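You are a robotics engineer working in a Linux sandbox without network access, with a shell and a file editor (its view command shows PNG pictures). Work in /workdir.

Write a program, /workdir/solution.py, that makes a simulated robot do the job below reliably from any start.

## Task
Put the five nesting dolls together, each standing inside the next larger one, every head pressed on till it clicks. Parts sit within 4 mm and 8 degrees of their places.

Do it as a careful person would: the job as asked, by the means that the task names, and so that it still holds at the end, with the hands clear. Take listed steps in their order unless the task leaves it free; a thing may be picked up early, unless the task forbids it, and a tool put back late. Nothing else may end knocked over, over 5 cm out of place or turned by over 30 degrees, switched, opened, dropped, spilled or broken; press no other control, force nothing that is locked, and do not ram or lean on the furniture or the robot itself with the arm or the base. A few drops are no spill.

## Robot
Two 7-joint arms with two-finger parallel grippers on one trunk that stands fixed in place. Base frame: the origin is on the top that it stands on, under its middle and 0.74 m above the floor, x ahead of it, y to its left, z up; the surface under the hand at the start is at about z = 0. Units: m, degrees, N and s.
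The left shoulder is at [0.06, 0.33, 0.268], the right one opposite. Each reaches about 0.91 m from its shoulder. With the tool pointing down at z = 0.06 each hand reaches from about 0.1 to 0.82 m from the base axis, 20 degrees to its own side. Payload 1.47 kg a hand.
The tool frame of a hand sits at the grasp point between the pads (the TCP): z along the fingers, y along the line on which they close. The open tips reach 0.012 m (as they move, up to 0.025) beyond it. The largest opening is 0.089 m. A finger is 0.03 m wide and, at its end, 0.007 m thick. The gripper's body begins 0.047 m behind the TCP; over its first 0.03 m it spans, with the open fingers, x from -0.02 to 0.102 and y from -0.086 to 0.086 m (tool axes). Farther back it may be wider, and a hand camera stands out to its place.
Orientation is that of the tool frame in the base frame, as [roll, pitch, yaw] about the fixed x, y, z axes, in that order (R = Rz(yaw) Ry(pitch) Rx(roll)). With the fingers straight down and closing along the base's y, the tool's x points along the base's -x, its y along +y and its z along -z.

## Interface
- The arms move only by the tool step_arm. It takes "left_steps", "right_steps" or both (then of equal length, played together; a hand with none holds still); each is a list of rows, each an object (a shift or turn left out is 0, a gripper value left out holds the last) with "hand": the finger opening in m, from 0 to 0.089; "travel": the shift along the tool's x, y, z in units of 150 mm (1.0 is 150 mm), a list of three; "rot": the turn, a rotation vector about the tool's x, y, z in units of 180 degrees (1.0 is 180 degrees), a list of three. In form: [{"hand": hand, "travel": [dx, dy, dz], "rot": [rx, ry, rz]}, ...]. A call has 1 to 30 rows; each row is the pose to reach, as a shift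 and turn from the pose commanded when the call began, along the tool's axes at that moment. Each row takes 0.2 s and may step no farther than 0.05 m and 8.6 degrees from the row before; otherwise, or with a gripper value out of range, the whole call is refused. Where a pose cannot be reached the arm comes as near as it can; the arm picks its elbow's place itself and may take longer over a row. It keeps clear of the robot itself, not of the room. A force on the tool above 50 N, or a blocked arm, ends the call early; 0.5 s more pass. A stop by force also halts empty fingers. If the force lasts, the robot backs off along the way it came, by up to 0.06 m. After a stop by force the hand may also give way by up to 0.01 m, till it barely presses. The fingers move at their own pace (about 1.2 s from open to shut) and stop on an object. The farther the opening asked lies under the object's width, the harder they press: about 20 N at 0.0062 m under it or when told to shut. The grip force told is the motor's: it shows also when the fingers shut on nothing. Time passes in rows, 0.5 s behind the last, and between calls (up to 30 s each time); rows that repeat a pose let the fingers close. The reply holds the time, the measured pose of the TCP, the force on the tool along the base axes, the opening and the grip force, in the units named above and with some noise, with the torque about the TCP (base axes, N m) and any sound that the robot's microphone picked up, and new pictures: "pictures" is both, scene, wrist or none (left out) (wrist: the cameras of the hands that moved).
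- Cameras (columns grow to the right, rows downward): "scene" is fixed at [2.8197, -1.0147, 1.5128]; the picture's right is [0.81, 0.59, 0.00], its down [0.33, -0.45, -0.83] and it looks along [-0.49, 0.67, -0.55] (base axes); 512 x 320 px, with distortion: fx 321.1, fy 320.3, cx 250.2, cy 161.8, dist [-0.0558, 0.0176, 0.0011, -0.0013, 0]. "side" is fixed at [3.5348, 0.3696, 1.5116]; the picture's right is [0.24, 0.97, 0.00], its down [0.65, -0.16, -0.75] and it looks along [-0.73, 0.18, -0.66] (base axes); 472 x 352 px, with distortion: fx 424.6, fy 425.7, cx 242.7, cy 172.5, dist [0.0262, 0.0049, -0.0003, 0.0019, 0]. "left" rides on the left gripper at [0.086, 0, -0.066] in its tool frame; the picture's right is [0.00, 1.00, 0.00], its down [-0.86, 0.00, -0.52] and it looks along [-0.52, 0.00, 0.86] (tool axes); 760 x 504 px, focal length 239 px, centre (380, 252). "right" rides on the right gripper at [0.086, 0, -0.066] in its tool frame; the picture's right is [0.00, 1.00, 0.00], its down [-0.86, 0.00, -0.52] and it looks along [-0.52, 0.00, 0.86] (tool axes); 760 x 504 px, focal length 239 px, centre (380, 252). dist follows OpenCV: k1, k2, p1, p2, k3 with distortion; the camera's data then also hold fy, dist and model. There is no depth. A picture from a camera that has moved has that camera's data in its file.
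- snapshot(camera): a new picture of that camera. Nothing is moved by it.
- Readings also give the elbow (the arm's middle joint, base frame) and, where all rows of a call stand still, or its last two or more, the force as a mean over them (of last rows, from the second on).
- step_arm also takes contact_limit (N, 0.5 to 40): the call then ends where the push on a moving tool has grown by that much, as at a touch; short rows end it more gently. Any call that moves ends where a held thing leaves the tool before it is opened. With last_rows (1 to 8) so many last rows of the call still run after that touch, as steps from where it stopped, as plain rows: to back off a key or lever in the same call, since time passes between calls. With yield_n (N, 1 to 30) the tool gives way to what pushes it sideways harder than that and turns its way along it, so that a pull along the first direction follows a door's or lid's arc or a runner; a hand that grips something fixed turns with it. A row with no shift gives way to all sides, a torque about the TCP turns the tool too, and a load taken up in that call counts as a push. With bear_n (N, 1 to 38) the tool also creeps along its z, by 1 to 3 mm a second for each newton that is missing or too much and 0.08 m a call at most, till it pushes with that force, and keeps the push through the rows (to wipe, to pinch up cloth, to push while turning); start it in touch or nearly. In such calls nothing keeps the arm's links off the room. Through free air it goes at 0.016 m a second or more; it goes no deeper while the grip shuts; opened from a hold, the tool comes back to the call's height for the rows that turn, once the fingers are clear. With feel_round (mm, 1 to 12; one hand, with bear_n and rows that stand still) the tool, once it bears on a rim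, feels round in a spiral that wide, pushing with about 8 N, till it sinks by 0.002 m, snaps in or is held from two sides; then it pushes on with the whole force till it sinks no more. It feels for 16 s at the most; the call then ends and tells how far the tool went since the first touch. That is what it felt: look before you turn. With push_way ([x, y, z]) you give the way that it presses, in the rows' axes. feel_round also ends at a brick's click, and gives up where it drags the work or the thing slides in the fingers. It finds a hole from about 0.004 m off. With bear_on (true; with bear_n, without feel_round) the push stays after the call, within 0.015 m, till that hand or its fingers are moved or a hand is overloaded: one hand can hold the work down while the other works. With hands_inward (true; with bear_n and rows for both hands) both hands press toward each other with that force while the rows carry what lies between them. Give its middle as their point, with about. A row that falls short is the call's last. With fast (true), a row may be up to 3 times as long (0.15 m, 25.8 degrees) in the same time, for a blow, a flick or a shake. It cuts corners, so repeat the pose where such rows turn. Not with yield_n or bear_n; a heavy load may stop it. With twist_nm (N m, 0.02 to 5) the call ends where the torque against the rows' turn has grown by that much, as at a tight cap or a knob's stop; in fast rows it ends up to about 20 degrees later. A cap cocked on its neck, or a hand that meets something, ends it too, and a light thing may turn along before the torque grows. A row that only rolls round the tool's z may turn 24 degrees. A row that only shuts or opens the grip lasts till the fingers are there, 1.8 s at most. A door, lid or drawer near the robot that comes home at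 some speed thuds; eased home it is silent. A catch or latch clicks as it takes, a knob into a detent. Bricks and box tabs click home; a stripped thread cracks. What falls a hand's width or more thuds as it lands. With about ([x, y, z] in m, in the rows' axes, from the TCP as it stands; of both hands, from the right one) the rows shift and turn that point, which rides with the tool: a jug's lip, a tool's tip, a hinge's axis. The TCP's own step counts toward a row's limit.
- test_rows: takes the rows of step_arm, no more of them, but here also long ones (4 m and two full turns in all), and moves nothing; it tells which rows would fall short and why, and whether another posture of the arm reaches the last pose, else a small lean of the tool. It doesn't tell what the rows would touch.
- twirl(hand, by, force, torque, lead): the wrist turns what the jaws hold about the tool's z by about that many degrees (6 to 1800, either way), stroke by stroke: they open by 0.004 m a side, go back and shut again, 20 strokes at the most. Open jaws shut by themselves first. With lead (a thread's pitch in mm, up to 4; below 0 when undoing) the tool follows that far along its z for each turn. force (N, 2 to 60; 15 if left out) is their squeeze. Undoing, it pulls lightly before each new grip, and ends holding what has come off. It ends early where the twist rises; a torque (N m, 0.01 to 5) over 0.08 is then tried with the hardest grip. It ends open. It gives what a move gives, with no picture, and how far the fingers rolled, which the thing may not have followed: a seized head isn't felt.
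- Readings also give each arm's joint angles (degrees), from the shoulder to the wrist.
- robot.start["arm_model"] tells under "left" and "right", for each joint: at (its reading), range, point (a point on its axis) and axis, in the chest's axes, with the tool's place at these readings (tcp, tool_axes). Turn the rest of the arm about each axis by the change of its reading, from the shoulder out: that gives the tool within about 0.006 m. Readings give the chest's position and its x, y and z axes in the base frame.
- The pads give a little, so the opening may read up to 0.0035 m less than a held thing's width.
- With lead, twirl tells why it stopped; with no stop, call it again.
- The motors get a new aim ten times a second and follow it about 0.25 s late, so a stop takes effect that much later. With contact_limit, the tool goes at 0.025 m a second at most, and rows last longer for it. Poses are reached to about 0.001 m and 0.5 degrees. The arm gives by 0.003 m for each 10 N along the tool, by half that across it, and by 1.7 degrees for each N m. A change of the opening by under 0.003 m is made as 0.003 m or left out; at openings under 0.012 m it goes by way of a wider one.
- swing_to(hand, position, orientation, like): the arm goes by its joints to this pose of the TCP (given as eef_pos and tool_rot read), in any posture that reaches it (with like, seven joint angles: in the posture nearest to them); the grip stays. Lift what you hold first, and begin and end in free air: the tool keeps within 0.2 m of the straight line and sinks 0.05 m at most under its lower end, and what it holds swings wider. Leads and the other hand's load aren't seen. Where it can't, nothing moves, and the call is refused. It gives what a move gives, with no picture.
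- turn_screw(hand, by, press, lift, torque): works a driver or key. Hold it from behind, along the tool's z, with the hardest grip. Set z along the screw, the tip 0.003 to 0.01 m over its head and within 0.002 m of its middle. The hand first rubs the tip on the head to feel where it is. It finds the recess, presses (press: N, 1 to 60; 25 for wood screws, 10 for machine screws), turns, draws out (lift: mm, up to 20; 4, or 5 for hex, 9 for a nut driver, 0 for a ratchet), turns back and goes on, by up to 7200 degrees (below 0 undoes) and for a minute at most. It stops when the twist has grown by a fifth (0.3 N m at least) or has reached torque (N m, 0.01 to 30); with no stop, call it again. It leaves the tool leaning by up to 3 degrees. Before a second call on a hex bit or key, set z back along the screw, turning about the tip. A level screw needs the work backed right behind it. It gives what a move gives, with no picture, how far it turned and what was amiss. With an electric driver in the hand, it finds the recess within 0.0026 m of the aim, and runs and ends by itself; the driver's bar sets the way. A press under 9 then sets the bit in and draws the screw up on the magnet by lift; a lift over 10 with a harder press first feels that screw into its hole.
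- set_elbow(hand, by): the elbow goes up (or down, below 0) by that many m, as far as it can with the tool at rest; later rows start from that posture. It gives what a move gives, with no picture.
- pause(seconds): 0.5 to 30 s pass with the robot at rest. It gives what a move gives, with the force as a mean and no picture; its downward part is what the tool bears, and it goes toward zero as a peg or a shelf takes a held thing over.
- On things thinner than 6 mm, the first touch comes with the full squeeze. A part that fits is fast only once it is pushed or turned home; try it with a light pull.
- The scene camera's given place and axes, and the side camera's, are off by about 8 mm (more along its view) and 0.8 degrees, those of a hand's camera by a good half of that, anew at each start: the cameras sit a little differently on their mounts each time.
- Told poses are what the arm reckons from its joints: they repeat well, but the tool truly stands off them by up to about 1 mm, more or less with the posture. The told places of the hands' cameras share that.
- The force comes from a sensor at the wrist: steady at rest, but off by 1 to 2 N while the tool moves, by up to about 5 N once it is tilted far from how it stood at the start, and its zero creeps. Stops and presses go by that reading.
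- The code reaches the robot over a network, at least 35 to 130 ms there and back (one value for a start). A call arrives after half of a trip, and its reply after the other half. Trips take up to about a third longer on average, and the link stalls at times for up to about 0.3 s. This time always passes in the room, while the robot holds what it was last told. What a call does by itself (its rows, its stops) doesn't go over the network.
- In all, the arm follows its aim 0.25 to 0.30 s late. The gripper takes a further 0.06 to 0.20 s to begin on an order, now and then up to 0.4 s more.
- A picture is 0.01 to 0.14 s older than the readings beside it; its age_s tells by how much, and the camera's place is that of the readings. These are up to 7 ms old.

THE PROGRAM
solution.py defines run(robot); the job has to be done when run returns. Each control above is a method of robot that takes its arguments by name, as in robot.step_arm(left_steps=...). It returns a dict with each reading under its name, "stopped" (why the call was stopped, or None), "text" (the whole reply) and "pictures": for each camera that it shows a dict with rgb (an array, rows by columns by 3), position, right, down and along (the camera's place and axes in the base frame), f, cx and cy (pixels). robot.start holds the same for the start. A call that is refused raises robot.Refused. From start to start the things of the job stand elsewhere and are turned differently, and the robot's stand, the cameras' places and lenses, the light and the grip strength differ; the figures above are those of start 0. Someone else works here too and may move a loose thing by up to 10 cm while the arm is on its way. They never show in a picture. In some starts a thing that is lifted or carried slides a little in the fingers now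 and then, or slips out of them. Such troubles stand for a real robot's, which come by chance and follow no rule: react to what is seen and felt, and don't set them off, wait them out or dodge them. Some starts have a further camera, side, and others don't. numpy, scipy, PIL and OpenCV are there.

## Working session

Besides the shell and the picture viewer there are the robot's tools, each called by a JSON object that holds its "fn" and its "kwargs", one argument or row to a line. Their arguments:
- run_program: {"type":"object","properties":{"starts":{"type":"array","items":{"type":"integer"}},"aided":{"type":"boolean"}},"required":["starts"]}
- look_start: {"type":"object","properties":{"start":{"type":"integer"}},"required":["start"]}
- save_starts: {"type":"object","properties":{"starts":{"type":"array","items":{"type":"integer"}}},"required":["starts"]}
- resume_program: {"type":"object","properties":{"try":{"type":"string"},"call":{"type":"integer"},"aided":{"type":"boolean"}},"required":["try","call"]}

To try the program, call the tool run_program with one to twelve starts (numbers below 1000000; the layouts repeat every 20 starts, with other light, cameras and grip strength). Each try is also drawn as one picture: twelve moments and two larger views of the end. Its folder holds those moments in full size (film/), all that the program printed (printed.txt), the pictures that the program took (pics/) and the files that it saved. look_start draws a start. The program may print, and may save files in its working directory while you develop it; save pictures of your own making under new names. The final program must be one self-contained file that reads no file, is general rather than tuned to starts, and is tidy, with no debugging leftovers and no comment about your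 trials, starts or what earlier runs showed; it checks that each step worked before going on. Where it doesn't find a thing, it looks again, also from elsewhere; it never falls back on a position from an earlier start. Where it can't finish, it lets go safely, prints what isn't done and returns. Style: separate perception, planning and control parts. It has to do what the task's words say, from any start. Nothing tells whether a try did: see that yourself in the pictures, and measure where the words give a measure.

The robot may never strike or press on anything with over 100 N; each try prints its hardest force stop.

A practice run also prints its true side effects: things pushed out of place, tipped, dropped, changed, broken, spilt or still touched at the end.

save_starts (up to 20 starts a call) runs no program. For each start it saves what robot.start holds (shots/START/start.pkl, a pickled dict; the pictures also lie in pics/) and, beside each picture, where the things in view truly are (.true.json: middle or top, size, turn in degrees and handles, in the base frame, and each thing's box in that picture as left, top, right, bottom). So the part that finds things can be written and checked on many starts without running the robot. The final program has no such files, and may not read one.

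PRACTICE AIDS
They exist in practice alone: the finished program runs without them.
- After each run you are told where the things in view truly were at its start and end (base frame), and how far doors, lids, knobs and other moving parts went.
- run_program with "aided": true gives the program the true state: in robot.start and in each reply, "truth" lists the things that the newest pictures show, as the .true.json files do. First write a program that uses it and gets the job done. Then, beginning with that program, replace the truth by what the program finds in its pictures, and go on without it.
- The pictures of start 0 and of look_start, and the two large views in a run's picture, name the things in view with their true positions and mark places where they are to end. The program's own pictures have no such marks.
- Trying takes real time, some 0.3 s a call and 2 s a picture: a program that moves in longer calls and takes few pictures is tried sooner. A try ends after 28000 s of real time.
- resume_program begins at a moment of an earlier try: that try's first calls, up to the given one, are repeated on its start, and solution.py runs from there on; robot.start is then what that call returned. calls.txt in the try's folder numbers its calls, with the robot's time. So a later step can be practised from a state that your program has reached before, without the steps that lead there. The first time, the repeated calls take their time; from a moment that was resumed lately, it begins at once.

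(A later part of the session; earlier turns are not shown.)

```bash
cd /workdir && cat dev/p2_perception.py | head -400
```

```text
# ======================================================================================
# Perception
# ======================================================================================

# After white balance: hue, how far it may be off, and the saturation from which it counts.
PAINT_TONES = ((18, 7, 0.52), (41, 6.5, 0.48), (122, 52, 0.2), (222, 26, 0.28), (0, 9, 0.42))
WOOD_TONE, CREAM_TONE, BOARD_TONE = (31.5, 6.5, 0.27), (39, 8, 0.2), (20, 16, 0.18)
SHADED_YELLOW_TONE = (34, 6.5, 0.5)  # the hue of wood, but more vivid for its brightness
WORK_AREA = np.array([(-0.15, -0.62), (0.9, 0.62)])
GOOD_MATCH, POOR_MATCH = 0.36, 0.18


def ramp(x, low, high):
    return np.clip((x - low) / (high - low), 0, 1)


def white_balanced(rgb):
    """The picture scaled so that its bright, pale parts (the table top) are 1, 1, 1."""
    pixels = rgb[::4, ::4].reshape(-1, 3).astype(float)
    pixels = pixels[(pixels.max(1) < 250) & (pixels.min(1) > 0.6 * pixels.max(1))]
    brightness = pixels.sum(1)
    white = np.median(pixels[brightness >= 0.75 * np.percentile(brightness, 97)], 0)
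    return (rgb / white).astype(np.float32)


class Mount:
    """How a hand camera sits in the tool frame: its told pose, and a correction along its own axes."""

    def __init__(self, picture, tool):
        axes = np.array([picture["right"], picture["down"], picture["along"]]).T
        self.told = Pose(tool.to_local(picture["position"]), Rotation.from_matrix(tool.axes.T @ axes).as_matrix())
        self.correction, self.pose = np.zeros(6), self.told

    def correct(self, step):
        self.correction = self.correction + step
        self.pose = self.told.then(Pose(self.correction[:3], Rotation.from_rotvec(self.correction[3:]).as_matrix()))


class View:
    """One picture of a hand camera, with the colours in it sorted."""

    def __init__(self, picture, mount, tool, opening):
        self.focal, self.centre = picture["f"], np.array([picture["cx"], picture["cy"]]) - 0.5
        self.mount, self.tool = mount, tool
        self.image = cv2.GaussianBlur(white_balanced(picture["rgb"]), (0, 0), 0.7)
        hue, saturation, value = cv2.split(cv2.cvtColor(self.image, cv2.COLOR_RGB2HSV))
        saturation = saturation * value / (value + 0.02)
        lit = ramp(saturation * value, 0.02, 0.045)

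        def share(tone, spread, least):
            return (lit * ramp(-np.abs(wrap(hue - tone)), -1.25 * spread, -0.75 * spread)
                    * ramp(saturation, least - 0.06, least + 0.06))

        self.paints = [share(*tone) for tone in PAINT_TONES]
        vivid = ramp(saturation - 0.08 / (value + 0.01), 0.39, 0.47)
        self.paints[1] = np.maximum(self.paints[1], share(*SHADED_YELLOW_TONE) * vivid)
        unpainted = np.clip(1 - sum(self.paints), 0, 1)
        self.wood = np.maximum(share(*WOOD_TONE), share(*CREAM_TONE)) * unpainted
        self.plain = (unpainted - self.wood) * ramp(value, 0.08, 0.16)
        brightest = cv2.dilate(value * self.wood, np.ones((15, 15))) + 1e-3
        self.hollow = self.wood * (1 - ramp(value / brightest, 0.55, 0.8) * ramp(saturation, 0.55, 0.42))
        self.board = self.plain * (share(*BOARD_TONE) - ramp(saturation, 0.2, 0.12) * ramp(value, 0.2, 0.4))
        self.open = self._open_pixels(opening)

    @property
    def camera(self):
        return self.tool.then(self.mount.pose)

    def _open_pixels(self, opening):
        """1 where the hand itself doesn't block the view."""
        mask = np.zeros(self.wood.shape, np.uint8)
        mask[1:-1, 1:-1] = 1
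        for box in finger_boxes(opening) + [PALM_BOX]:
            corners = self.project(self.tool.to_world(np.array(list(itertools.product(*box)))))
            cv2.fillConvexPoly(mask, cv2.convexHull(corners.astype(np.int32)), 0)
        return cv2.erode(mask, np.ones((3, 3))).astype(np.float32)

    def beside(self, pieces):
        """1 where none of the pieces is in the picture."""
        mask = np.ones_like(self.open)
        for piece in pieces:
            if self.camera.to_local(piece.middle)[2] > piece.shape.bound / 2:
                hull = cv2.convexHull(self.project(piece.surface()).astype(np.int32))
                cv2.fillConvexPoly(mask, hull, 0)
                cv2.polylines(mask, [hull], True, 0, 4)
        return mask

    def around(self, piece):
        """The same view with the piece blanked out."""
        view = copy.copy(self)
        view.open = self.open * self.beside([piece])
        return view

    def project(self, points):
        local = self.camera.to_local(points)
        return self.centre + self.focal * local[..., :2] / np.maximum(local[..., 2:], 1e-3)

    def ray(self, pixel):
        return unit(self.camera.axes @ np.r_[(pixel - self.centre) / self.focal, 1])

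    @staticmethod
    def sample(image, pixels):
        """The image at a two-dimensional array of pixels; 0 outside it."""
        return cv2.remap(image, np.clip(pixels, -9, 9999).astype(np.float32), None, cv2.INTER_LINEAR)

    def evidence(self, size, known):
        """Per pixel and material, how much it speaks for a doll of that size being there.

        The bare wood of the known skirts speaks for no other.
        """
        paint, plain = self.paints[size], self.plain
        unclaimed = self.beside(piece for piece in known if piece.shape.kind == "skirt")
        wood, hollow = self.wood * unclaimed, self.hollow * unclaimed
        return np.dstack([paint - 0.8 * plain + 0.3 * wood - 0.6 * self.hollow,
                          0.8 * wood - 0.4 * self.hollow - 0.4 * plain - 0.3 * paint,
                          hollow - 0.8 * plain - paint,
                          -0.7 * paint - 0.3 * self.wood,
                          0.3 * (wood + self.paints[1] * unclaimed) - 0.1 * plain]) * self.open[..., None]


class Matcher:
    """Scores poses of one doll's pieces by the colours that they would cover; with a board, also by their rest."""

    def __init__(self, size, views, known=(), board=None):
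        self.size, self.views, self.board, self.cup = size, views, board, None
        self.evidence = [view.evidence(size, known) for view in views]

    def within(self, skirt):
        """A matcher for what isn't on the ground but in that skirt, if any, and so partly hidden."""
        matcher = copy.copy(self)
        matcher.cup, matcher.board = skirt, None
        return matcher

    def _over_the_rim(self, points, sight):
        mouth = self.cup.foot + self.cup.axis * self.cup.shape.height
        below = (mouth - points) @ self.cup.axis
        crossing = points + sight * (below / np.maximum(sight @ self.cup.axis, 1e-6))[..., None]
        return (below < 0) | (np.linalg.norm(crossing - mouth, axis=-1) < self.cup.shape.radius - WALL)

    def _cover(self, shape, middles, axes):
        """For each view: the pixels of the patches, the areas they show and the evidence there."""
        places, areas, materials = shape.patches
        turned = frames_along(axes).transpose(0, 2, 1)
        points, normals = places @ turned + middles[:, None], areas @ turned
        for view, evidence in zip(self.views, self.evidence):
            sight = view.camera.at - points
            shown = np.maximum(np.einsum("ijk,ijk->ij", sight, normals), 0)
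            shown *= view.focal ** 2 / np.einsum("ijk,ijk->ij", sight, sight) ** 1.5
            if self.cup:
                shown *= self._over_the_rim(points, sight)
            pixels = view.project(points)
            yield view, pixels, shown, view.sample(evidence, pixels)[:, np.arange(len(places)), materials]

    def scores(self, shape, middles, axes):
        scores = sum((shown * votes).sum(1) for _, _, shown, votes in self._cover(shape, middles, axes))
        return scores - 0.25 * np.abs(scores) * unrest(self.board, shape, middles, axes) if self.board else scores

    def quality(self, piece, others=()):
        """The share of the piece's paint and wood that shows as such where in sight, and the share in sight."""
        total = seen = whole = 1e-9
        materials = piece.shape.patches[2]
        for view, pixels, shown, _ in self._cover(piece.shape, piece.middle[None], piece.axis[None]):
            shown = shown * (materials <= WOOD)
            clear = shown * ~hidden(piece.surface(), view.camera.at, others) * view.sample(view.open, pixels)
            total += np.sum(clear * np.where(materials == PAINT, view.sample(view.paints[self.size], pixels),
                                             view.sample(view.wood, pixels)))
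            seen += np.sum(clear)
            whole += np.sum(shown)
        return total / max(seen, 20.0), seen / whole

    def spots(self):
        """Sight lines (origin, direction) through the larger blobs of the doll's paint."""
        found = []
        for view in self.views:
            mask = (view.paints[self.size] * view.open > 0.5).astype(np.uint8)
            mask = cv2.morphologyEx(mask, cv2.MORPH_OPEN, np.ones((2, 2)))
            _, _, stats, centres = cv2.connectedComponentsWithStats(
                cv2.morphologyEx(mask, cv2.MORPH_CLOSE, np.ones((5, 5))))
            origin = view.camera.at
            for area, centre in zip(stats[1:, cv2.CC_STAT_AREA], centres[1:]):
                ray = view.ray(centre)
                if area < 8 or ray[2] > -0.25:
                    continue
                distance = (0.02 - origin[2]) / ray[2]
                place = origin + distance * ray
                slant = ray @ view.camera.axes[:, 2]
                extent = area * slant ** 3 * (distance / view.focal / RADII[self.size]) ** 2
                if 0.1 < extent < 12 and np.all((place[:2] > WORK_AREA[0]) & (place[:2] < WORK_AREA[1])):
                    found.append((extent, place, origin, ray))
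        kept = []
        for spot in sorted(found, key=lambda spot: -spot[0]):
            if all(np.linalg.norm(spot[1] - other[1]) > 0.8 * RADII[self.size] for other in kept):
                kept.append(spot)
        return [spot[2:] for spot in kept[:12]]

    def search(self, shape, origin, ray, ground):
        """Likely poses of the shape near a sight line, resting at about that height."""
        steps = np.linspace(-0.8, 0.8, 5) * shape.radius
        shifts = np.array(list(itertools.product(steps, steps, [0])))
        starts = []
        for tilt, headings in ((0, 1), (180, 1), (shape.lying_tilt, 12)):
            middles = origin + ray * (ground + shape.rest_height(tilt) - origin[2]) / ray[2] + shifts
            for heading in np.arange(headings) * 360 / headings:
                axis = turn(level(heading), tilt) @ UP
                scores = self.scores(shape, middles, axis[None])
                starts.append((scores.max(), Piece(shape, middles[scores.argmax()], axis)))
        best = [starts[0]] + sorted(starts[1:], key=lambda start: -start[0])[:3]
        return [self.climb(piece) for score, piece in best if score > 0]

    def climb(self, piece, reach=0.3):
        """Improves a pose by a shrinking random search; reach is in radii and in radians."""
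        random = np.random.default_rng(0)
        shape, middle, axis = piece.shape, piece.middle, piece.axis
        for spread in reach * 0.78 ** np.arange(9):
            middles = middle + random.normal(0, spread * shape.radius, (48, 3)) * (0.7, 0.7, 0.4)
            axes = unit(axis + random.normal(0, spread, (48, 3)))
            middles[0], axes[0] = middle, axis
            best = np.argsort(-self.scores(shape, middles, axes))[:5]
            middle, axis = middles[best].mean(0), unit(axes[best].mean(0))
        return Piece(shape, middle, axis)

    def score(self, piece):
        return self.scores(piece.shape, piece.middle[None], piece.axis[None])[0]


def hidden(points, eye, pieces):
    """Which points have one of the pieces between them and the eye."""
    rays = unit(eye - points)
    blocked = np.zeros(len(points), bool)
    for piece in pieces:
        along = np.sum((piece.middle - points) * rays, 1)
        near = np.linalg.norm(points + rays * along[:, None] - piece.middle, axis=1) < piece.shape.bound
        if near.any():
            steps = along[near, None] + np.linspace(-1, 1, 24) * piece.shape.bound
            gaps = piece.gap_to(points[near, None] + steps[..., None] * rays[near, None])
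            blocked[near] |= np.any((gaps < -0.0004) & (steps > 0.001), 1)
    return blocked


def overlap(a, b):
    """Whether two pieces, taken as solid, would take the same room."""
    if np.linalg.norm(a.middle - b.middle) > a.shape.bound + b.shape.bound:
        return False
    return max(np.mean(a.gap_to(b.surface()) < -0.002), np.mean(b.gap_to(a.surface()) < -0.002)) > 0.12


def model_edges(piece, eye):
    """The edges that the piece shows: points, outward directions across the sight, material inside."""
    frame = Pose(piece.foot, frames_along(piece.axis))
    eye = frame.to_local(eye)
    points, normals, materials = piece.shape.mesh
    facing = np.sum((eye - points) * normals, -1)
    materials = np.broadcast_to(materials[:, None], facing.shape)
    edges = []
    for direction in (0, 1):
        facing2, points2, normals2, materials2 = (
            np.roll(array, -1, direction) for array in (facing, points, normals, materials))
        crossing = facing * facing2 < 0
        crossing[-1] = False
        share = (facing[crossing] / (facing - facing2)[crossing])[:, None]
        edges.append((points[crossing] * (1 - share) + points2[crossing] * share,
                      unit(normals[crossing] * (1 - share) + normals2[crossing] * share),
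                      np.where(facing > 0, materials, materials2)[crossing]))
    for material, place, faces, outward in piece.shape.rings:
        ring, outward, *faces = revolve(np.array([place, outward, *faces], float), 64)
        shown = np.all([np.sum(unit(eye - ring) * face, 1) > 0.1 for face in faces], 0)
        across = unit(np.cross(np.cross(UP, ring), eye - ring))
        across *= np.sign(np.sum(across * outward, 1))[:, None]
        edges.append((ring[shown], across[shown], np.full(shown.sum(), material)))
    points, across, materials = (np.concatenate(column) for column in zip(*edges))
    keep = materials != DARK
    return frame.to_world(points[keep]), across[keep] @ frame.axes.T, materials[keep]


def measure_edges(piece, view, others, reach):
    """Seeks the piece's edges up to `reach` pixels from where they are expected.

    Returns the model points, their directions (in pixels per metre) and the offsets found (pixels).
    """
    eye = view.camera.at
    points, across, materials = model_edges(piece, eye)
    shown = ~hidden(points, eye, [piece, *others]) & (view.camera.to_local(points)[:, 2] > 0.02)
    if not shown.any():
        return np.zeros((0, 3)), np.zeros((0, 3)), np.zeros(0)
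    points, across, materials = points[shown], across[shown], materials[shown, None]
    pixels = view.project(points)
    slope = (view.project(points + 1e-4 * across) - pixels) / 1e-4
    steps = np.arange(-reach - 2, reach + 2.1, 0.5)
    lines = pixels[:, None] + steps[:, None] * unit(slope)[:, None]
    colours = view.sample(view.image, lines)
    change = np.linalg.norm(colours[:, 5:-3] - colours[:, 3:-5], axis=2)
    inside = np.select([materials == PAINT, materials == WOOD],
                       [view.sample(view.paints[piece.shape.size], lines), view.sample(view.wood, lines)],
                       -2 * np.log(colours.sum(2) + 0.03))
    if piece.shape.kind != "skirt":
        inside = inside + 0.4 * view.sample(view.wood, lines) * (materials == PAINT)  # the face and the apron
    fitting = ramp(inside[:, :-8] - inside[:, 8:], 0.0, 0.4)
    fitting = ndimage.maximum_filter1d(fitting, 3, axis=1)
    fitting *= ndimage.minimum_filter1d(view.sample(view.open, lines), 7, axis=1)[:, 4:-4] > 0.99
    before, here, after = change[:, :-2], change[:, 1:-1], change[:, 2:]
    offsets = steps[5:-5]
    merit = (here >= before) & (here > after) & (here > 0.012)
    merit = merit * np.sqrt(here) * fitting[:, 1:-1] * np.exp(-0.5 * (offsets / reach) ** 2)
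    best = np.arange(len(points)), merit.argmax(1)
    fine = 0.25 * (after - before)[best] / np.maximum((2 * here - before - after)[best], 1e-6)
    found = (merit[best] > 0) & (fitting[:, 1:-1][best] > 0.5)
    across = across * np.linalg.norm(slope, axis=1, keepdims=True)
    return points[found], across[found], (offsets[best[1]] + fine)[found]


def motion_rows(points, across, pivot):
    """How edge offsets change with a small shift, and a small turn about the pivot."""
    return np.hstack([across, np.cross(points - pivot, across)])


def edge_weights(offsets, reach):
    return 1 / (1 + (offsets / (0.25 * reach)) ** 2)


def nudged(piece, step):
    return Piece(piece.shape, piece.middle + step[:3], Rotation.from_rotvec(step[3:]).apply(piece.axis))


def stiffness(shift, degrees, axes=np.eye(3), lever=np.zeros(3)):
    """The weight that ties a pose: a shift or turn of that much counts as one edge point a pixel off.

    Both are along the given axes; the shift is that of the point at `lever` from the middle.
    """
    spread = np.r_[np.broadcast_to(shift, 3), np.broadcast_to(np.radians(degrees), 3)]
    rows = np.block([[axes.T, np.cross(lever, axes.T)], [np.zeros((3, 3)), axes.T]]) / spread[:, None]
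    return rows.T @ rows


def fit_piece(piece, views, others=(), trust=None, reaches=(5, 4, 3, 2, 2, 2)):
    """Fits a pose to the edges in the views; `trust` ties it to the pose that it starts from."""
    trust = stiffness(0.01, 20) if trust is None else trust
    moved = np.zeros(6)
    for reach in reaches:
        normal, pull = trust.copy(), -trust @ moved
        for view in views:
            points, across, offsets = measure_edges(piece, view, others, reach)
            rows = motion_rows(points, across, piece.middle)
            weighted = rows.T * edge_weights(offsets, reach)
            normal += weighted @ rows
            pull += weighted @ offsets
        step = np.linalg.solve(normal, pull)
        moved += step
        piece = nudged(piece, step)
    return piece


def fit_load(load, share, view):
    """Finds a held piece again: it may have slid down between the pads, or swung about them.

    The load is given and returned in the tool frame; it is held at that share of its height.
    One that hangs straight by its dome has no cause to swing.
    """
    tool, pivot = view.tool, load.point_at(share)
    down = unit(tool.axes[2] * (-1, 0, -1))
    hangs = share == DOME and angle_between(load.axis, -UP) < 10
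    slides = np.arange(0, 0.15 * load.shape.full_height if hangs else 0.016, 0.003)
    trust = stiffness((0.0001 if hangs else 0.001) + 0.0003 * np.abs(down), (0.2, 0.1 if hangs else 1, 0.2),
                      tool.axes, tool.axes @ (pivot - load.middle))
    matcher, fits = Matcher(load.shape.size, [view]), []
    for slide, swing in itertools.product(slides, (0,) if hangs else (0, -10, 10, -22, 22, -35, 35)):
        swung = turn((0, 1, 0), swing)
        start = load.carried_by(Pose(pivot + slide * down - swung @ pivot, swung))
        piece = fit_piece(start.carried_by(tool), [view], trust=trust, reaches=(4, 3, 3, 2, 2))
        support = np.sum(edge_weights(measure_edges(piece, view, (), 3)[2], 3)) * matcher.quality(piece)[0]
        fits.append(((support + 1) * (1 - abs(swing) / 100) * (1 - 15 * slide), piece))
    return best_of(fits).carried_by(tool.inverse())


def calibrate(mount, pieces, views):
    """Fits the camera's mount and the pieces together, to views with the wrist turned variously."""
    trust = stiffness(0.006, 0.8)
    for reach in (14, 12, 9, 7, 5, 4, 3, 2, 2, 2):
        normal = np.kron(np.eye(len(pieces) + 1), stiffness(0.004, 12 / reach))
        pull = np.zeros(len(normal))
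        normal[:6, :6], pull[:6] = trust, -trust @ mount.correction
        for (index, piece), view in itertools.product(enumerate(pieces, 1), views):
            others = [other for other in pieces if other is not piece]
            points, across, offsets = measure_edges(piece, view, others, reach)
            rows = np.hstack([-motion_rows(points, across, view.camera.at) @ np.kron(np.eye(2), view.camera.axes),
                              motion_rows(points, across, piece.middle)])
            weighted = rows.T * edge_weights(offsets, reach)
            slots = np.r_[0:6, 6 * index:6 * index + 6]
            normal[np.ix_(slots, slots)] += weighted @ rows
            pull[slots] += weighted @ offsets
        steps = np.linalg.solve(normal, pull).reshape(-1, 6)
        mount.correct(steps[0])
        pieces = [nudged(piece, step) for piece, step in zip(pieces, steps[1:])]
    return pieces


def find_board(views):
    """The pose of the work board, a brown rectangle on the pale table, or None."""
    cell, half = 0.004, 72
    x, y = np.meshgrid(*(np.arange(low, high, cell) for low, high in WORK_AREA.T), indexing="ij")
    plane = np.dstack([x, y, np.full_like(x, BOARD_TOP)])
```

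```bash
cd /workdir && sed -n 400,620p dev/p2_perception.py
```

```text
    plane = np.dstack([x, y, np.full_like(x, BOARD_TOP)])
    votes = seen = 0
    for view in views:
        pixels = view.project(plane)
        votes += view.sample(view.board * view.open, pixels)
        seen += view.sample(view.open, pixels)
    votes /= np.maximum(seen, 1)
    around = plane[:2 * half + 1, :2 * half + 1] - plane[half, half]

    def pattern(heading, shift=(0, 0)):
        depth = board_depth(Pose(np.r_[shift, 0], turn(UP, heading)), around)
        return np.tanh(depth / cell) * np.exp(-(depth / 0.02) ** 2)

    matches = [cv2.filter2D(votes, -1, pattern(heading), borderType=cv2.BORDER_CONSTANT)
               for heading in range(0, 180, 3)]
    step, i, j = np.unravel_index(np.argmax(matches), np.shape(matches))
    window = np.pad(votes, half)[i:i + 2 * half + 1, j:j + 2 * half + 1]
    best = optimize.minimize(lambda v: -np.sum(window * pattern(3 * step + v[2], v[:2] * cell)),
                             np.zeros(3), method="Powell", options={"xtol": 0.02})
    if -best.fun < 0.15 * np.abs(pattern(0)).sum():
        return None
    return Pose(plane[i, j] + np.r_[best.x[:2] * cell, 0], turn(UP, 3 * step + best.x[2]))


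def pierces_wall(piece, skirt):
    """Whether the piece would be partly inside the skirt and partly beside it."""
    points = piece.surface()
    beside = ((points - skirt.foot) @ skirt.axis < skirt.shape.height - 0.004) & (skirt.gap_to(points) > 0.002)
    return overlap(piece, skirt) and beside.mean() > 0.05


def fits_into(shape, other):
    return other.kind == "skirt" and other.size > shape.size


def caps(head, skirt):
    """Whether the one is the other's head and lies loose on its mouth."""
    return ((head.shape.kind, skirt.shape.kind) == ("head", "skirt") and head.shape.size == skirt.shape.size
            and angle_between(head.axis, skirt.axis) < 35
            and np.linalg.norm(head.foot - skirt.point_at(SEAM)) < 0.6 * skirt.shape.radius + 0.003)


def clash(a, b):
    """Whether two pieces can't both be where they are said to be."""
    if caps(a, b) or caps(b, a):
        return False
    if fits_into(b.shape, a.shape):
        a, b = b, a
    return pierces_wall(a, b) if fits_into(a.shape, b.shape) else overlap(a, b)


def cup_of(piece, others):
    """The skirt that the piece is in, or None."""
    return next((other for other in others if fits_into(piece.shape, other.shape) and overlap(piece, other)), None)


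def is_borne(piece, others):
    """Whether the piece rests on the ground or on another one."""
    return piece.lowest > -0.012 and (piece.lowest < BOARD_TOP + 0.015
                                      or any(other.gap_to(piece.surface()).min() < 0.003 for other in others))


def candidates(matcher, shape, known, guesses=()):
    """The poses at which the views show the shape, as (score, piece): on the ground or in a skirt."""
    pieces = [matcher.climb(guess, 0.15) for guess in guesses]
    spots = matcher.spots()
    for origin, ray in spots:
        pieces += matcher.search(shape, origin, ray, BOARD_TOP / 2)
    tries = [(matcher, piece, 1.0) for piece in pieces if not cup_of(piece, known)]
    for skirt in known:
        mouth = skirt.foot + skirt.axis * skirt.shape.height
        if fits_into(shape, skirt.shape) and any(
                np.linalg.norm(np.cross(mouth - origin, ray)) < 1.5 * skirt.shape.radius for origin, ray in spots):
            inside = matcher.within(skirt)
            upright = standing(shape, skirt.foot + FLOOR * skirt.axis, skirt.axis)
            tries.append((inside, inside.climb(upright, 0.06), 1.3))
            for ground in (skirt.lowest + FLOOR, skirt.highest - shape.radius / 2):
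                tries += [(inside, piece, 1.0) for piece in inside.search(shape, skirt.middle, -UP, ground)]
    found = []
    for judge, piece, likelihood in tries:
        if (is_borne(piece, known) and not any(clash(piece, other) for other in known)
                and judge.quality(piece, [other for other in known if other is not judge.cup])[0] > GOOD_MATCH):
            found.append((likelihood * judge.score(piece), piece))
    return [(score, piece) for score, piece in found if score > 0]


def best_of(found):
    return max(found, key=lambda candidate: candidate[0], default=(0, None))[1]


class World:
    """What is known of the table: the board and the pieces that aren't shut away or in the hand."""

    def __init__(self, board):
        self.board, self.pieces = board, {}
        self.closed = 0  # the largest doll that is closed, with all smaller ones in it

    def expected(self):
        return [shape for (size, kind), shape in SHAPES.items()
                if (size == self.closed if kind == "doll" else size > self.closed)]

    def besides(self, *shapes):
        return [piece for shape, piece in self.pieces.items() if shape not in shapes]

    def record(self, *pieces):
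        self.pieces.update({piece.shape: piece for piece in pieces})

    def record_closed(self, skirt):
        self.closed = skirt.shape.size
        self.pieces = {shape: piece for shape, piece in self.pieces.items() if shape.size > self.closed}
        self.record(standing(SHAPES[self.closed, "doll"], skirt.foot))

    def find_all(self, views, held=None):
        """Finds the pieces anew, the large ones first; returns the shapes that weren't seen."""
        before, self.pieces = self.pieces, {}
        for size in reversed(range(len(COLOURS))):
            if size < self.closed:
                break
            known = self.besides()
            matcher = Matcher(size, views, known, self.board)

            def seek(kind):
                shape = SHAPES[size, kind]
                guesses = [before[shape]] if shape in before else []
                return [] if shape is held else candidates(matcher, shape, known, guesses)

            if size > self.closed:
                found = self._best_halves(matcher, seek("skirt"), seek("head"), held)
            else:
                found = sorted(seek("doll"), key=lambda candidate: -candidate[0])[:1]
                if size and held is not SHAPES[size, "doll"]:
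                    found = self._whole_or_apart(found, self._best_halves(matcher, seek("skirt"), seek("head"), held))
            self.record(*(self.refined(piece, views, known + [other for _, other in found if other is not piece])
                          for _, piece in found))
            if size == self.closed + 1 and self.is_capped():
                self.record(seated(SHAPES[self.closed, "doll"], self.pieces[SHAPES[size, "skirt"]]))
                break
        return [shape for shape in self.expected() if shape not in self.pieces and shape is not held]

    @staticmethod
    def _best_halves(matcher, skirts, heads, held):
        """The skirt and head that explain the most: apart, or the head loose on the skirt."""
        skirts, heads = (sorted(found, key=lambda candidate: -candidate[0])[:14] for found in (skirts, heads))
        choices = [[], *([one] for one in skirts + heads)]
        choices += [[skirt, head] for skirt in skirts for head in heads if not overlap(skirt[1], head[1])]
        head_shape, matcher = SHAPES[matcher.size, "head"], matcher.within(None)
        for score, skirt in skirts if held is not head_shape else ():
            head = matcher.climb(seated(head_shape, skirt), 0.2)
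            if skirt.tilt < 10 and caps(head, skirt) and matcher.quality(head)[0] > 1.6 * GOOD_MATCH:
                choices.append([(score / 2, skirt), (matcher.score(head), head)])
        return max(choices, key=lambda choice: sum(score for score, _ in choice))

    def _whole_or_apart(self, whole, halves):
        """Reopens the count if a closed doll is seen to have come apart."""
        if len(halves) == 2:
            (skirt_score, skirt), (head_score, head) = halves
            apart = np.linalg.norm(head.middle - skirt.middle) > 0.7 * skirt.shape.full_height
            if apart and skirt_score + head_score > 1.4 * sum(score for score, _ in whole):
                self.closed -= 1
                return halves
        return whole

    def find_one(self, shape, views):
        """Finds one piece anew in close views, and refines its neighbours; None if it isn't in them."""
        others = self.besides(shape)
        guesses = [self.pieces[shape]] if shape in self.pieces else []
        piece = best_of(candidates(Matcher(shape.size, views, others, self.board), shape, others, guesses))
        if piece:
            piece = self.refined(piece, views, others)
            self.record(piece)
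        return piece

    def refined(self, piece, views, others):
        """The piece fitted to its edges; where it stands on flat ground, exactly upright."""
        if cup_of(piece, others):
            return fit_piece(piece, views, others, stiffness(0.0005, 2))
        piece = fit_piece(piece, views, others)
        depth = board_depth(self.board, piece.foot)
        ground = BOARD_TOP * (depth > 0)
        if piece.tilt > 12 or -piece.shape.radius - 0.003 < depth < 0.006 or abs(piece.foot[2] - ground) > 0.004:
            return piece
        upright = standing(piece.shape, np.r_[piece.middle[:2], ground])
        return fit_piece(upright, views, others, stiffness((0.01, 0.01, 0.001), 0.02), (4, 3, 2, 2))

    def displaced(self, views):
        """The shapes whose recorded places are well in view and don't show them."""
        gone = []
        for shape, piece in self.pieces.items():
            quality, share = Matcher(shape.size, views).quality(piece, self.besides(shape))
            if share > 0.4 and quality < POOR_MATCH:
                gone.append(shape)
        return gone

    def is_capped(self):
        """Whether the head that is next in turn lies loose on its skirt."""
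        head, skirt = (self.pieces.get(SHAPES[self.closed + 1, kind]) for kind in ("head", "skirt"))
        return bool(head and skirt and caps(head, skirt))

    def holds_doll(self, skirt):
        """Whether the closed doll stands down on the floor of that skirt."""
        doll = self.pieces.get(SHAPES[self.closed, "doll"])
        if doll is None:
            return False
        off = doll.point_at(DOME) - seated(doll.shape, skirt).point_at(DOME)
        return (abs(off @ skirt.axis) < 0.003 and np.linalg.norm(off) < 0.0055
                and angle_between(doll.axis, skirt.axis) < 25)
```

```bash
cd /workdir && cat dev/p3_planning.py
```

```text
# ======================================================================================
# Planning
# ======================================================================================

MAX_LEAN, MAX_TWIST = 68, 150   # degrees: of the tool from straight down, of the wrist from its middle
WRIST_SPAN = (0.13, 0.715)      # level distance from the shoulder
EASY_SPAN = (0.22, 0.68)
FINGER_PLAY = 0.007             # between each open finger and the piece
GROUND_CLEARANCE, MIN_CLEARANCE, AMPLE_CLEARANCE = 0.001, 0.003, 0.015
# A piece that is let go at this tilt, or this far over the ground, still comes to stand by itself.
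RIGHTING_TILT, MAX_FALL = {"doll": 14, "skirt": 20, "head": 30}, 0.005


@dataclass(frozen=True, eq=False)
class Grip:
    """How a piece sits between the pads: its pose in the tool frame, where it is held and its width there."""
    load: Piece
    share: float
    width: float
    cost: float = 0.0

    @property
    def opening(self):
        return min(self.width + 2 * FINGER_PLAY, MAX_OPENING)

    def upward(self, tilt):
        """The upward direction in the tool frame when the load has that tilt and the tool leans least."""
        return turn((0, 1 if self.load.axis[0] > 0 else -1, 0), tilt) @ self.load.axis

    def stance(self, tilt):
        """With the load on flat ground at that tilt: the tool's lean and the hand's height over the ground."""
        up = self.upward(tilt)
        ground = self.load.middle @ up - self.load.shape.rest_height(tilt)
        return angle_between(up, -UP), np.min(hand_points(self.width) @ up) - ground

    def pinches_shoulder(self):
        """Whether the pads, meant for the dome, would meet the wider part below it first."""
        load = self.load
        points = Pose(load.foot, frames_along(load.axis)).to_world(load.shape.mesh[0].reshape(-1, 3))
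        x, y, z = points.T
        return np.any((np.abs(y) > self.width / 2 + 0.0007) & (np.abs(x) < PAD_HALF_WIDTH) & (z < tip_reach(self.width)))


def make_grip(shape, share, pitch, depth, aside, cost=0.0):
    """A grip at that share of the height: `depth` inside the tips, `aside` from the pads' middle."""
    width = 2 * shape.radius_at(shape.z_at(share))
    axis = turn((0, 1, 0), pitch) @ -UP
    contact = np.array([aside, 0, tip_reach(width) - depth])
    return Grip(standing(shape, contact - axis * shape.z_at(share), axis), share, width, cost)


def straight_grip(shape):
    """The grip along a piece's axis: round the belly of a skirt, else round the dome."""
    if shape.kind == "skirt":
        return make_grip(shape, BELLY, 0, 0.008, 0)
    return make_grip(shape, DOME, 0, max((DOME - NECK) * shape.full_height, 0.0035), 0)


@functools.lru_cache(maxsize=None)
def slanted_grips(shape):
    """Grips across a piece's axis, for turning it over; one list for each pitch."""
    share, lists = DOME if shape.kind == "head" else BELLY, []
    for pitch in (*range(-160, -10, 5), *range(15, 165, 5)):
        grips = []
        for depth, aside in itertools.product((0.012, 0.008, 0.006, 0.0045, 0.0035), np.linspace(-0.0105, 0.0105, 11)):
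            cost = 0.003 / depth + 0.002 / (PAD_HALF_WIDTH - abs(aside))
            grips.append(make_grip(shape, share, pitch, depth, aside, cost))
        lists.append([grip for grip in grips if share == BELLY or not grip.pinches_shoulder()])
    return lists


def turnings(piece):
    """Ways to stand a piece up, or else to lay it down elsewhere: (grip, tilt at the end), best first."""
    shape, rated = piece.shape, []
    ends = [(share * RIGHTING_TILT[shape.kind], 0.6 * share ** 2) for share in (0, 0.4, 0.7, 1)]
    if piece.tilt > 45:
        ends.append((shape.lying_tilt + 25 * (piece.tilt > 135), 10))
    for grips in slanted_grips(shape):
        stances = [(grip, *grip.stance(piece.tilt)) for grip in grips]
        for tilt, doubt in ends:
            options = []
            for grip, lean, height in stances:
                if lean < MAX_LEAN and height > GROUND_CLEARANCE:
                    last_lean, last_height = grip.stance(tilt)
                    fall = max(0, GROUND_CLEARANCE - last_height)
                    if last_lean < MAX_LEAN and fall < MAX_FALL:
                        cost = grip.cost + doubt + 0.6 * fall / MAX_FALL + 0.0004 / height
                        options.append((cost + (lean / 80) ** 3 + (last_lean / 80) ** 3, grip, tilt))
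            rated += sorted(options, key=lambda option: option[0])[:9:4]
    return [(grip, tilt) for _, grip, tilt in sorted(rated, key=lambda option: option[0])]


def tool_poses(load, piece, count=24):
    """The tool poses, all round the piece's axis, at which the load coincides with the piece."""
    across = unit(np.cross(UP, piece.axis)) if 5 < piece.tilt < 175 else unit(np.cross(piece.axis, level(0)))
    closing = unit(np.array([0, 1, 0]) - load.axis[1] * load.axis)
    first = (np.stack([across, piece.axis, np.cross(across, piece.axis)], 1)
             @ np.stack([closing, load.axis, np.cross(closing, load.axis)]))
    turns = (turn(piece.axis, spin) @ first for spin in np.arange(count) * 360 / count)
    return [Pose(piece.middle - axes @ load.middle, axes) for axes in turns]


def aligned(pose, load, goal):
    """The pose nearest to the given one that brings the load's foot to the goal's, upright."""
    axis = pose.axes @ load.axis
    axes = turn_onto(axis, goal.axis) @ pose.axes if angle_between(axis, goal.axis) > 3 else pose.axes
    return Pose(goal.foot - axes @ load.foot, axes)


def backed_off(pose, grip):
    """The pose drawn back along the fingers until they are clear of the piece."""
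    return pose.shifted(-pose.axes[:, 2] * (tip_reach(grip.opening) - grip.load.surface()[:, 2].min() + 0.008))


class Planner:
    """Poses and ways for one arm among the given pieces."""

    CELL = 0.004

    def __init__(self, shoulder, shoulders, board, pieces):
        self.shoulder, self.shoulders, self.board, self.pieces = shoulder, shoulders, board, pieces
        # The robot's own upright parts: (x, y), radius, lowest and highest z.
        self.pillars = [((0, 0), 0.055, 0, 0.045), ((0.03, 0), 0.04, 0.06, 0.12), ((0, 0), 0.03, 0, 1)]
        for base in shoulders:
            self.pillars += [(base[:2], 0.065, 0, 0.19), (base[:2], 0.085, 0.19, 0.34)]

    # ----- single poses

    def twist(self, pose):
        return wrap(heading_of(pose) - bearing(wrist_of(pose) - self.shoulder))

    def strain(self, pose):
        """How awkward a pose is for the arm; infinite where it is out of the question."""
        span = np.linalg.norm((wrist_of(pose) - self.shoulder)[:2])
        lean, twist = np.linalg.norm(lean_of(pose)), abs(self.twist(pose))
        if lean > MAX_LEAN or twist > MAX_TWIST or not WRIST_SPAN[0] < span < WRIST_SPAN[1]:
            return np.inf
        crowding = max(0, 0.14 - self.pillar_gap(wrist_of(pose)[None]))
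        return (0.5 * (twist / MAX_TWIST) ** 2 + 0.5 * (lean / MAX_LEAN) ** 2 + 10 * crowding
                + 10 * max(0, EASY_SPAN[0] - span, span - EASY_SPAN[1]))

    def pillar_gap(self, points):
        return min(np.max([np.linalg.norm(points[:, :2] - at, axis=1) - radius,
                           low - points[:, 2], points[:, 2] - high], 0).min()
                   for at, radius, low, high in self.pillars)

    def piece_gap(self, points):
        return min((piece.gap_to(points).min() for piece in self.pieces), default=1.0)

    def ground_gap(self, points):
        return np.min(points[:, 2] - BOARD_TOP * (board_depth(self.board, points) > -0.003))

    def cost(self, pose, grip):
        """Strain plus the lack of room round the hand; infinite where it would touch anything."""
        strain = max(self.strain(pose), self.strain(pose.shifted(-0.04 * pose.axes[:, 2])))
        if strain == np.inf:
            return strain
        hand = pose.to_world(hand_points(grip.opening))
        points = np.vstack([hand, pose.to_world(WRIST_POINTS)])
        # A piece that was measured a little under the ground shows where the ground is.
        ground = np.clip(self.ground_gap(pose.to_world(grip.load.surface())), -0.002, 0)
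        if self.ground_gap(np.vstack([points, pose.to_world(hand_points(grip.width))])) < ground + GROUND_CLEARANCE / 2:
            return np.inf
        clearance = min(self.piece_gap(points), (self.pillar_gap(hand) + 0.004) / 2)
        return np.inf if clearance < MIN_CLEARANCE else strain + 2 * max(0, 1 - clearance / AMPLE_CLEARANCE) ** 2

    def poses_for(self, grip, piece):
        """The possible tool poses that have the piece in that grip, as (cost, pose), best first."""
        rated = [(self.cost(pose, grip), pose) for pose in tool_poses(grip.load, piece)
                 if piece.tilt < 45 or abs(pose.axes[2, 1]) < 0.3]
        return sorted((entry for entry in rated if entry[0] < np.inf), key=lambda entry: entry[0])

    # ----- setting down

    def stands_firm(self, skirt):
        """Whether the skirt stands flat, clear of the board's edge, so that it can be pressed on."""
        return skirt.tilt < 5 and skirt.lowest < 0.011 and abs(board_depth(self.board, skirt.foot)) > 0.8 * skirt.shape.radius

    def free_spots(self, shape, near, room):
        """Places on the board for the shape, with about that much room round them, best first."""
        limits = BOARD_SIZE / 2 - shape.radius - 0.3 * room
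        grid = itertools.product(np.linspace(-limits[0], limits[0], 41), np.linspace(-limits[1], limits[1], 15), [0])
        spots = self.board.to_world(np.array(list(grid)))
        gaps = np.full(len(spots), 1.0)
        for piece in self.pieces:
            distances = np.linalg.norm(spots[:, None, :2] - piece.surface()[:, :2], axis=2)
            gaps = np.minimum(gaps, distances.min(1) - shape.radius)
        costs = np.linalg.norm((spots - near)[:, :2], axis=1) + 5 * np.maximum(0, room - gaps)
        costs += 5 * np.maximum(0, 0.2 - np.linalg.norm(spots[:, :2], axis=1))
        for shoulder in self.shoulders:
            costs += 5 * np.maximum(0, 0.25 - np.linalg.norm((spots - shoulder)[:, :2], axis=1))
        chosen = []
        for index in np.argsort(costs):
            if gaps[index] > 0.012 and all(np.linalg.norm(spots[index] - spot) > 0.03 for spot in chosen):
                chosen.append(spots[index])
        return chosen[:8]

    def placements(self, grip, spots, tilt=0):
        """Ways to set the load down at one of the spots, as (cost, pose, goal), best first.

        What is laid on its side is laid across the arm's reach, where it is easiest to stand up later.
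        """
        shape, found = grip.load.shape, []
        height = shape.rest_height(tilt) + max(0, GROUND_CLEARANCE - grip.stance(tilt)[1])
        for rank, spot in enumerate(spots):
            for heading in range(0, 360, 15):
                axes = tool_down(heading) @ turn_onto(grip.upward(tilt), -UP)
                pose = Pose(spot + UP * height - axes @ grip.load.middle, axes)
                goal = grip.load.carried_by(pose)
                cost = self.cost(pose, grip) + 0.2 * rank
                if tilt > 45:
                    cost += 3 * abs(goal.axis @ level(bearing(spot - self.shoulder)))
                if cost < np.inf and self.piece_gap(goal.surface()) > 0.008:
                    found.append((cost, pose, goal))
            if len(found) > 16:
                break
        return sorted(found, key=lambda entry: entry[0])

    def relocations(self, piece, near):
        """Ways to stand the piece on a free spot, or else to turn it nearer to that.

        Yields (grip, grasp poses, placements), the most direct first.
        """
        grip = straight_grip(piece.shape)
        yield grip, self.poses_for(grip, piece), self.placements(grip, self.free_spots(piece.shape, near, 0.025))
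        spots = self.free_spots(piece.shape, near, 0.05)
        for grip, tilt in turnings(piece):
            poses = self.poses_for(grip, piece)
            if poses:
                yield grip, poses, self.placements(grip, spots, tilt)

    # ----- looking

    def survey_poses(self):
        """Groups of poses that show the table: along the board first, then farther round it."""
        along, across = self.board.axes[:, 0], self.board.axes[:, 1]
        across = across * np.sign(across @ (self.board.at - self.shoulder))
        groups = (((0, 0.05, 0), (0.16, 0.04, 0), (-0.16, 0.04, 0)),
                  ((-0.28, 0.04, 0), (-0.14, 0.15, 0), (0.14, 0.15, 0), (0.28, 0.04, 0)),
                  ((0.16, -0.08, 90), (0.16, -0.08, -90), (-0.16, -0.08, -90), (-0.16, -0.08, 90)))
        for group in groups:
            yield [self.drawn_in(Pose(self.board.at + a * along + b * across + 0.22 * UP,
                                      tool_down(bearing(across) + twist))) for a, b, twist in group]

    def home(self, height):
        heading = bearing(self.board.at - self.shoulder)
        return Pose(self.shoulder * (1, 1, 0) + 0.37 * level(heading) + height * UP, tool_down(heading))

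    def drawn_in(self, pose):
        """The pose, shifted toward the arm's easy range as far as it has to be."""
        for share in np.linspace(0, 1, 21):
            drawn = pose.shifted(share * (self.home(pose.at[2]).at - pose.at))
            if self.strain(drawn) < 0.45:
                break
        return drawn

    def calibration_poses(self):
        """Poses over the pieces with the wrist turned and leaned various ways."""
        middle = self.drawn_in(Pose(np.median([piece.middle for piece in self.pieces], 0) * (1, 1, 0) + 0.13 * UP,
                                    self.home(0).axes)).at
        heading = bearing(middle - self.shoulder)
        leans = ((-110, (0, 0, 0)), (0, (0, 25, 0)), (0, (25, 0, 0)), (0, (0, -25, 0)), (0, (-25, 0, 0)),
                 (110, (0, 0, 0)))
        return [self.raised(Pose(middle, tool_down(heading + twist) @ turn(lean, 1)), hand_points(MAX_OPENING), 0.03)
                for twist, lean in leans]

    def inspection_poses(self, piece, heading, body):
        """Poses that show the piece from close by, the handiest first."""
        rated = []
        shifts = ((0, 0), (-0.07, 0.06), (-0.07, -0.06), (0.07, 0), (0, 0.07), (0, -0.07), (0.13, 0))
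        for twist, (rank, shift) in itertools.product(range(-180, 180, 30), enumerate(shifts)):
            axes = tool_down(heading + twist)
            pose = Pose(piece.middle * (1, 1, 0) + axes[:, :2] @ shift + (piece.highest + 0.045) * UP, axes)
            pose = self.raised(pose, body, 0.015)
            if self.strain(pose) < 1.2 and self.pillar_gap(pose.to_world(body)) > 0.02:
                rated.append((self.strain(pose) + abs(twist) / 60 + 0.15 * rank, pose))
        return [pose for _, pose in sorted(rated, key=lambda entry: entry[0])]

    # ----- ways

    def relief(self):
        """A map of how high things stand, widened a little."""
        heights = np.full(np.ceil((WORK_AREA[1] - WORK_AREA[0]) / self.CELL).astype(int), BOARD_TOP)
        for piece in self.pieces:
            points = piece.surface()
            np.maximum.at(heights, self._cells(points, heights.shape), points[:, 2] + 0.001)
        return cv2.dilate(heights, cv2.getStructuringElement(cv2.MORPH_ELLIPSE, (7, 7)))

    def _cells(self, points, limits):
        cells = ((points[..., :2] - WORK_AREA[0]) / self.CELL).astype(int)
        return tuple(np.clip(cells[..., i], 0, limits[i] - 1) for i in (0, 1))

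    def rise_needed(self, points):
        """How far each set of points has to rise to be over everything."""
        return np.max(self.relief[self._cells(points, self.relief.shape)] - points[..., 2], -1)

    def raised(self, pose, body, margin):
        return pose.shifted(UP * max(0, self.rise_needed(pose.to_world(body)) + margin))

    def _turns(self, start, end, shares):
        """Tool axes from one pose to another, the way round that the wrist can turn."""
        first, last = (bearing(wrist_of(pose) - self.shoulder) + self.twist(pose) for pose in (start, end))
        leans = np.outer(1 - shares, lean_of(start)) + np.outer(shares, lean_of(end))
        return np.array([turn(lean, 1) @ tool_down(first + share * (last - first))
                         for lean, share in zip(leans, shares)])

    def routes(self, start, end, body, load=None):
        """Ways between two poses, best first: straight up, over everything, straight down.

        A load is kept low, over the board and away from open skirts, where a fall does least harm.
        """
        shares = np.linspace(0, 1, 41)
        axes = self._turns(start, end, shares)
        turned = body @ axes.transpose(0, 2, 1)
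        line = np.outer(1 - shares, start.at) + np.outer(shares, end.at)
        aside = np.cross(UP, level(bearing(end.at - start.at)))
        rated = []
        for first, second in itertools.product((0, 0.04, -0.04, 0.08, -0.08, 0.13, -0.13), repeat=2):
            places = line + np.outer(np.interp(shares, (0, 0.25, 0.75, 1), (0, first, second, 0)), aside)
            rise = self.rise_needed(turned + places[:, None]) + (0.01 if load else 0.025)
            heights = places[:, 2] + (rise if load else np.maximum(rise, 0))
            places[:, 2] = ndimage.grey_closing(ndimage.maximum_filter1d(heights, 5), 9)
            risk = self._risk(places, places + axes @ load.middle if load else None)
            length = np.linalg.norm(np.gradient(places, axis=0), axis=1)
            rated.append((np.sum(length * risk) + places[:, 2].max(), places))
        for _, places in sorted(rated, key=lambda entry: entry[0]):
            yield [Pose(*pair) for pair in zip(places, axes)] + [end]

    def _risk(self, places, loads):
        """The cost of a metre of way at each of the places."""
        risk = 1 + 200 * np.maximum(0, 0.15 - np.linalg.norm(places[:, :2], axis=1))
        for shoulder in self.shoulders:
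            risk += 200 * np.maximum(0, 0.2 - np.linalg.norm((places - shoulder)[:, :2], axis=1))
        risk += 200 * np.maximum(0, np.linalg.norm((places - self.shoulder)[:, :2], axis=1) - EASY_SPAN[1])
        if loads is not None:
            risk += 40 * loads[:, 2] + 40 * np.clip(0.02 - board_depth(self.board, loads), 0, 0.1)
            for piece in self.pieces:
                if piece.shape.kind == "skirt":
                    risk += 10 * (np.linalg.norm((loads - piece.middle)[:, :2], axis=1) < piece.shape.radius + 0.015)
        return risk
```

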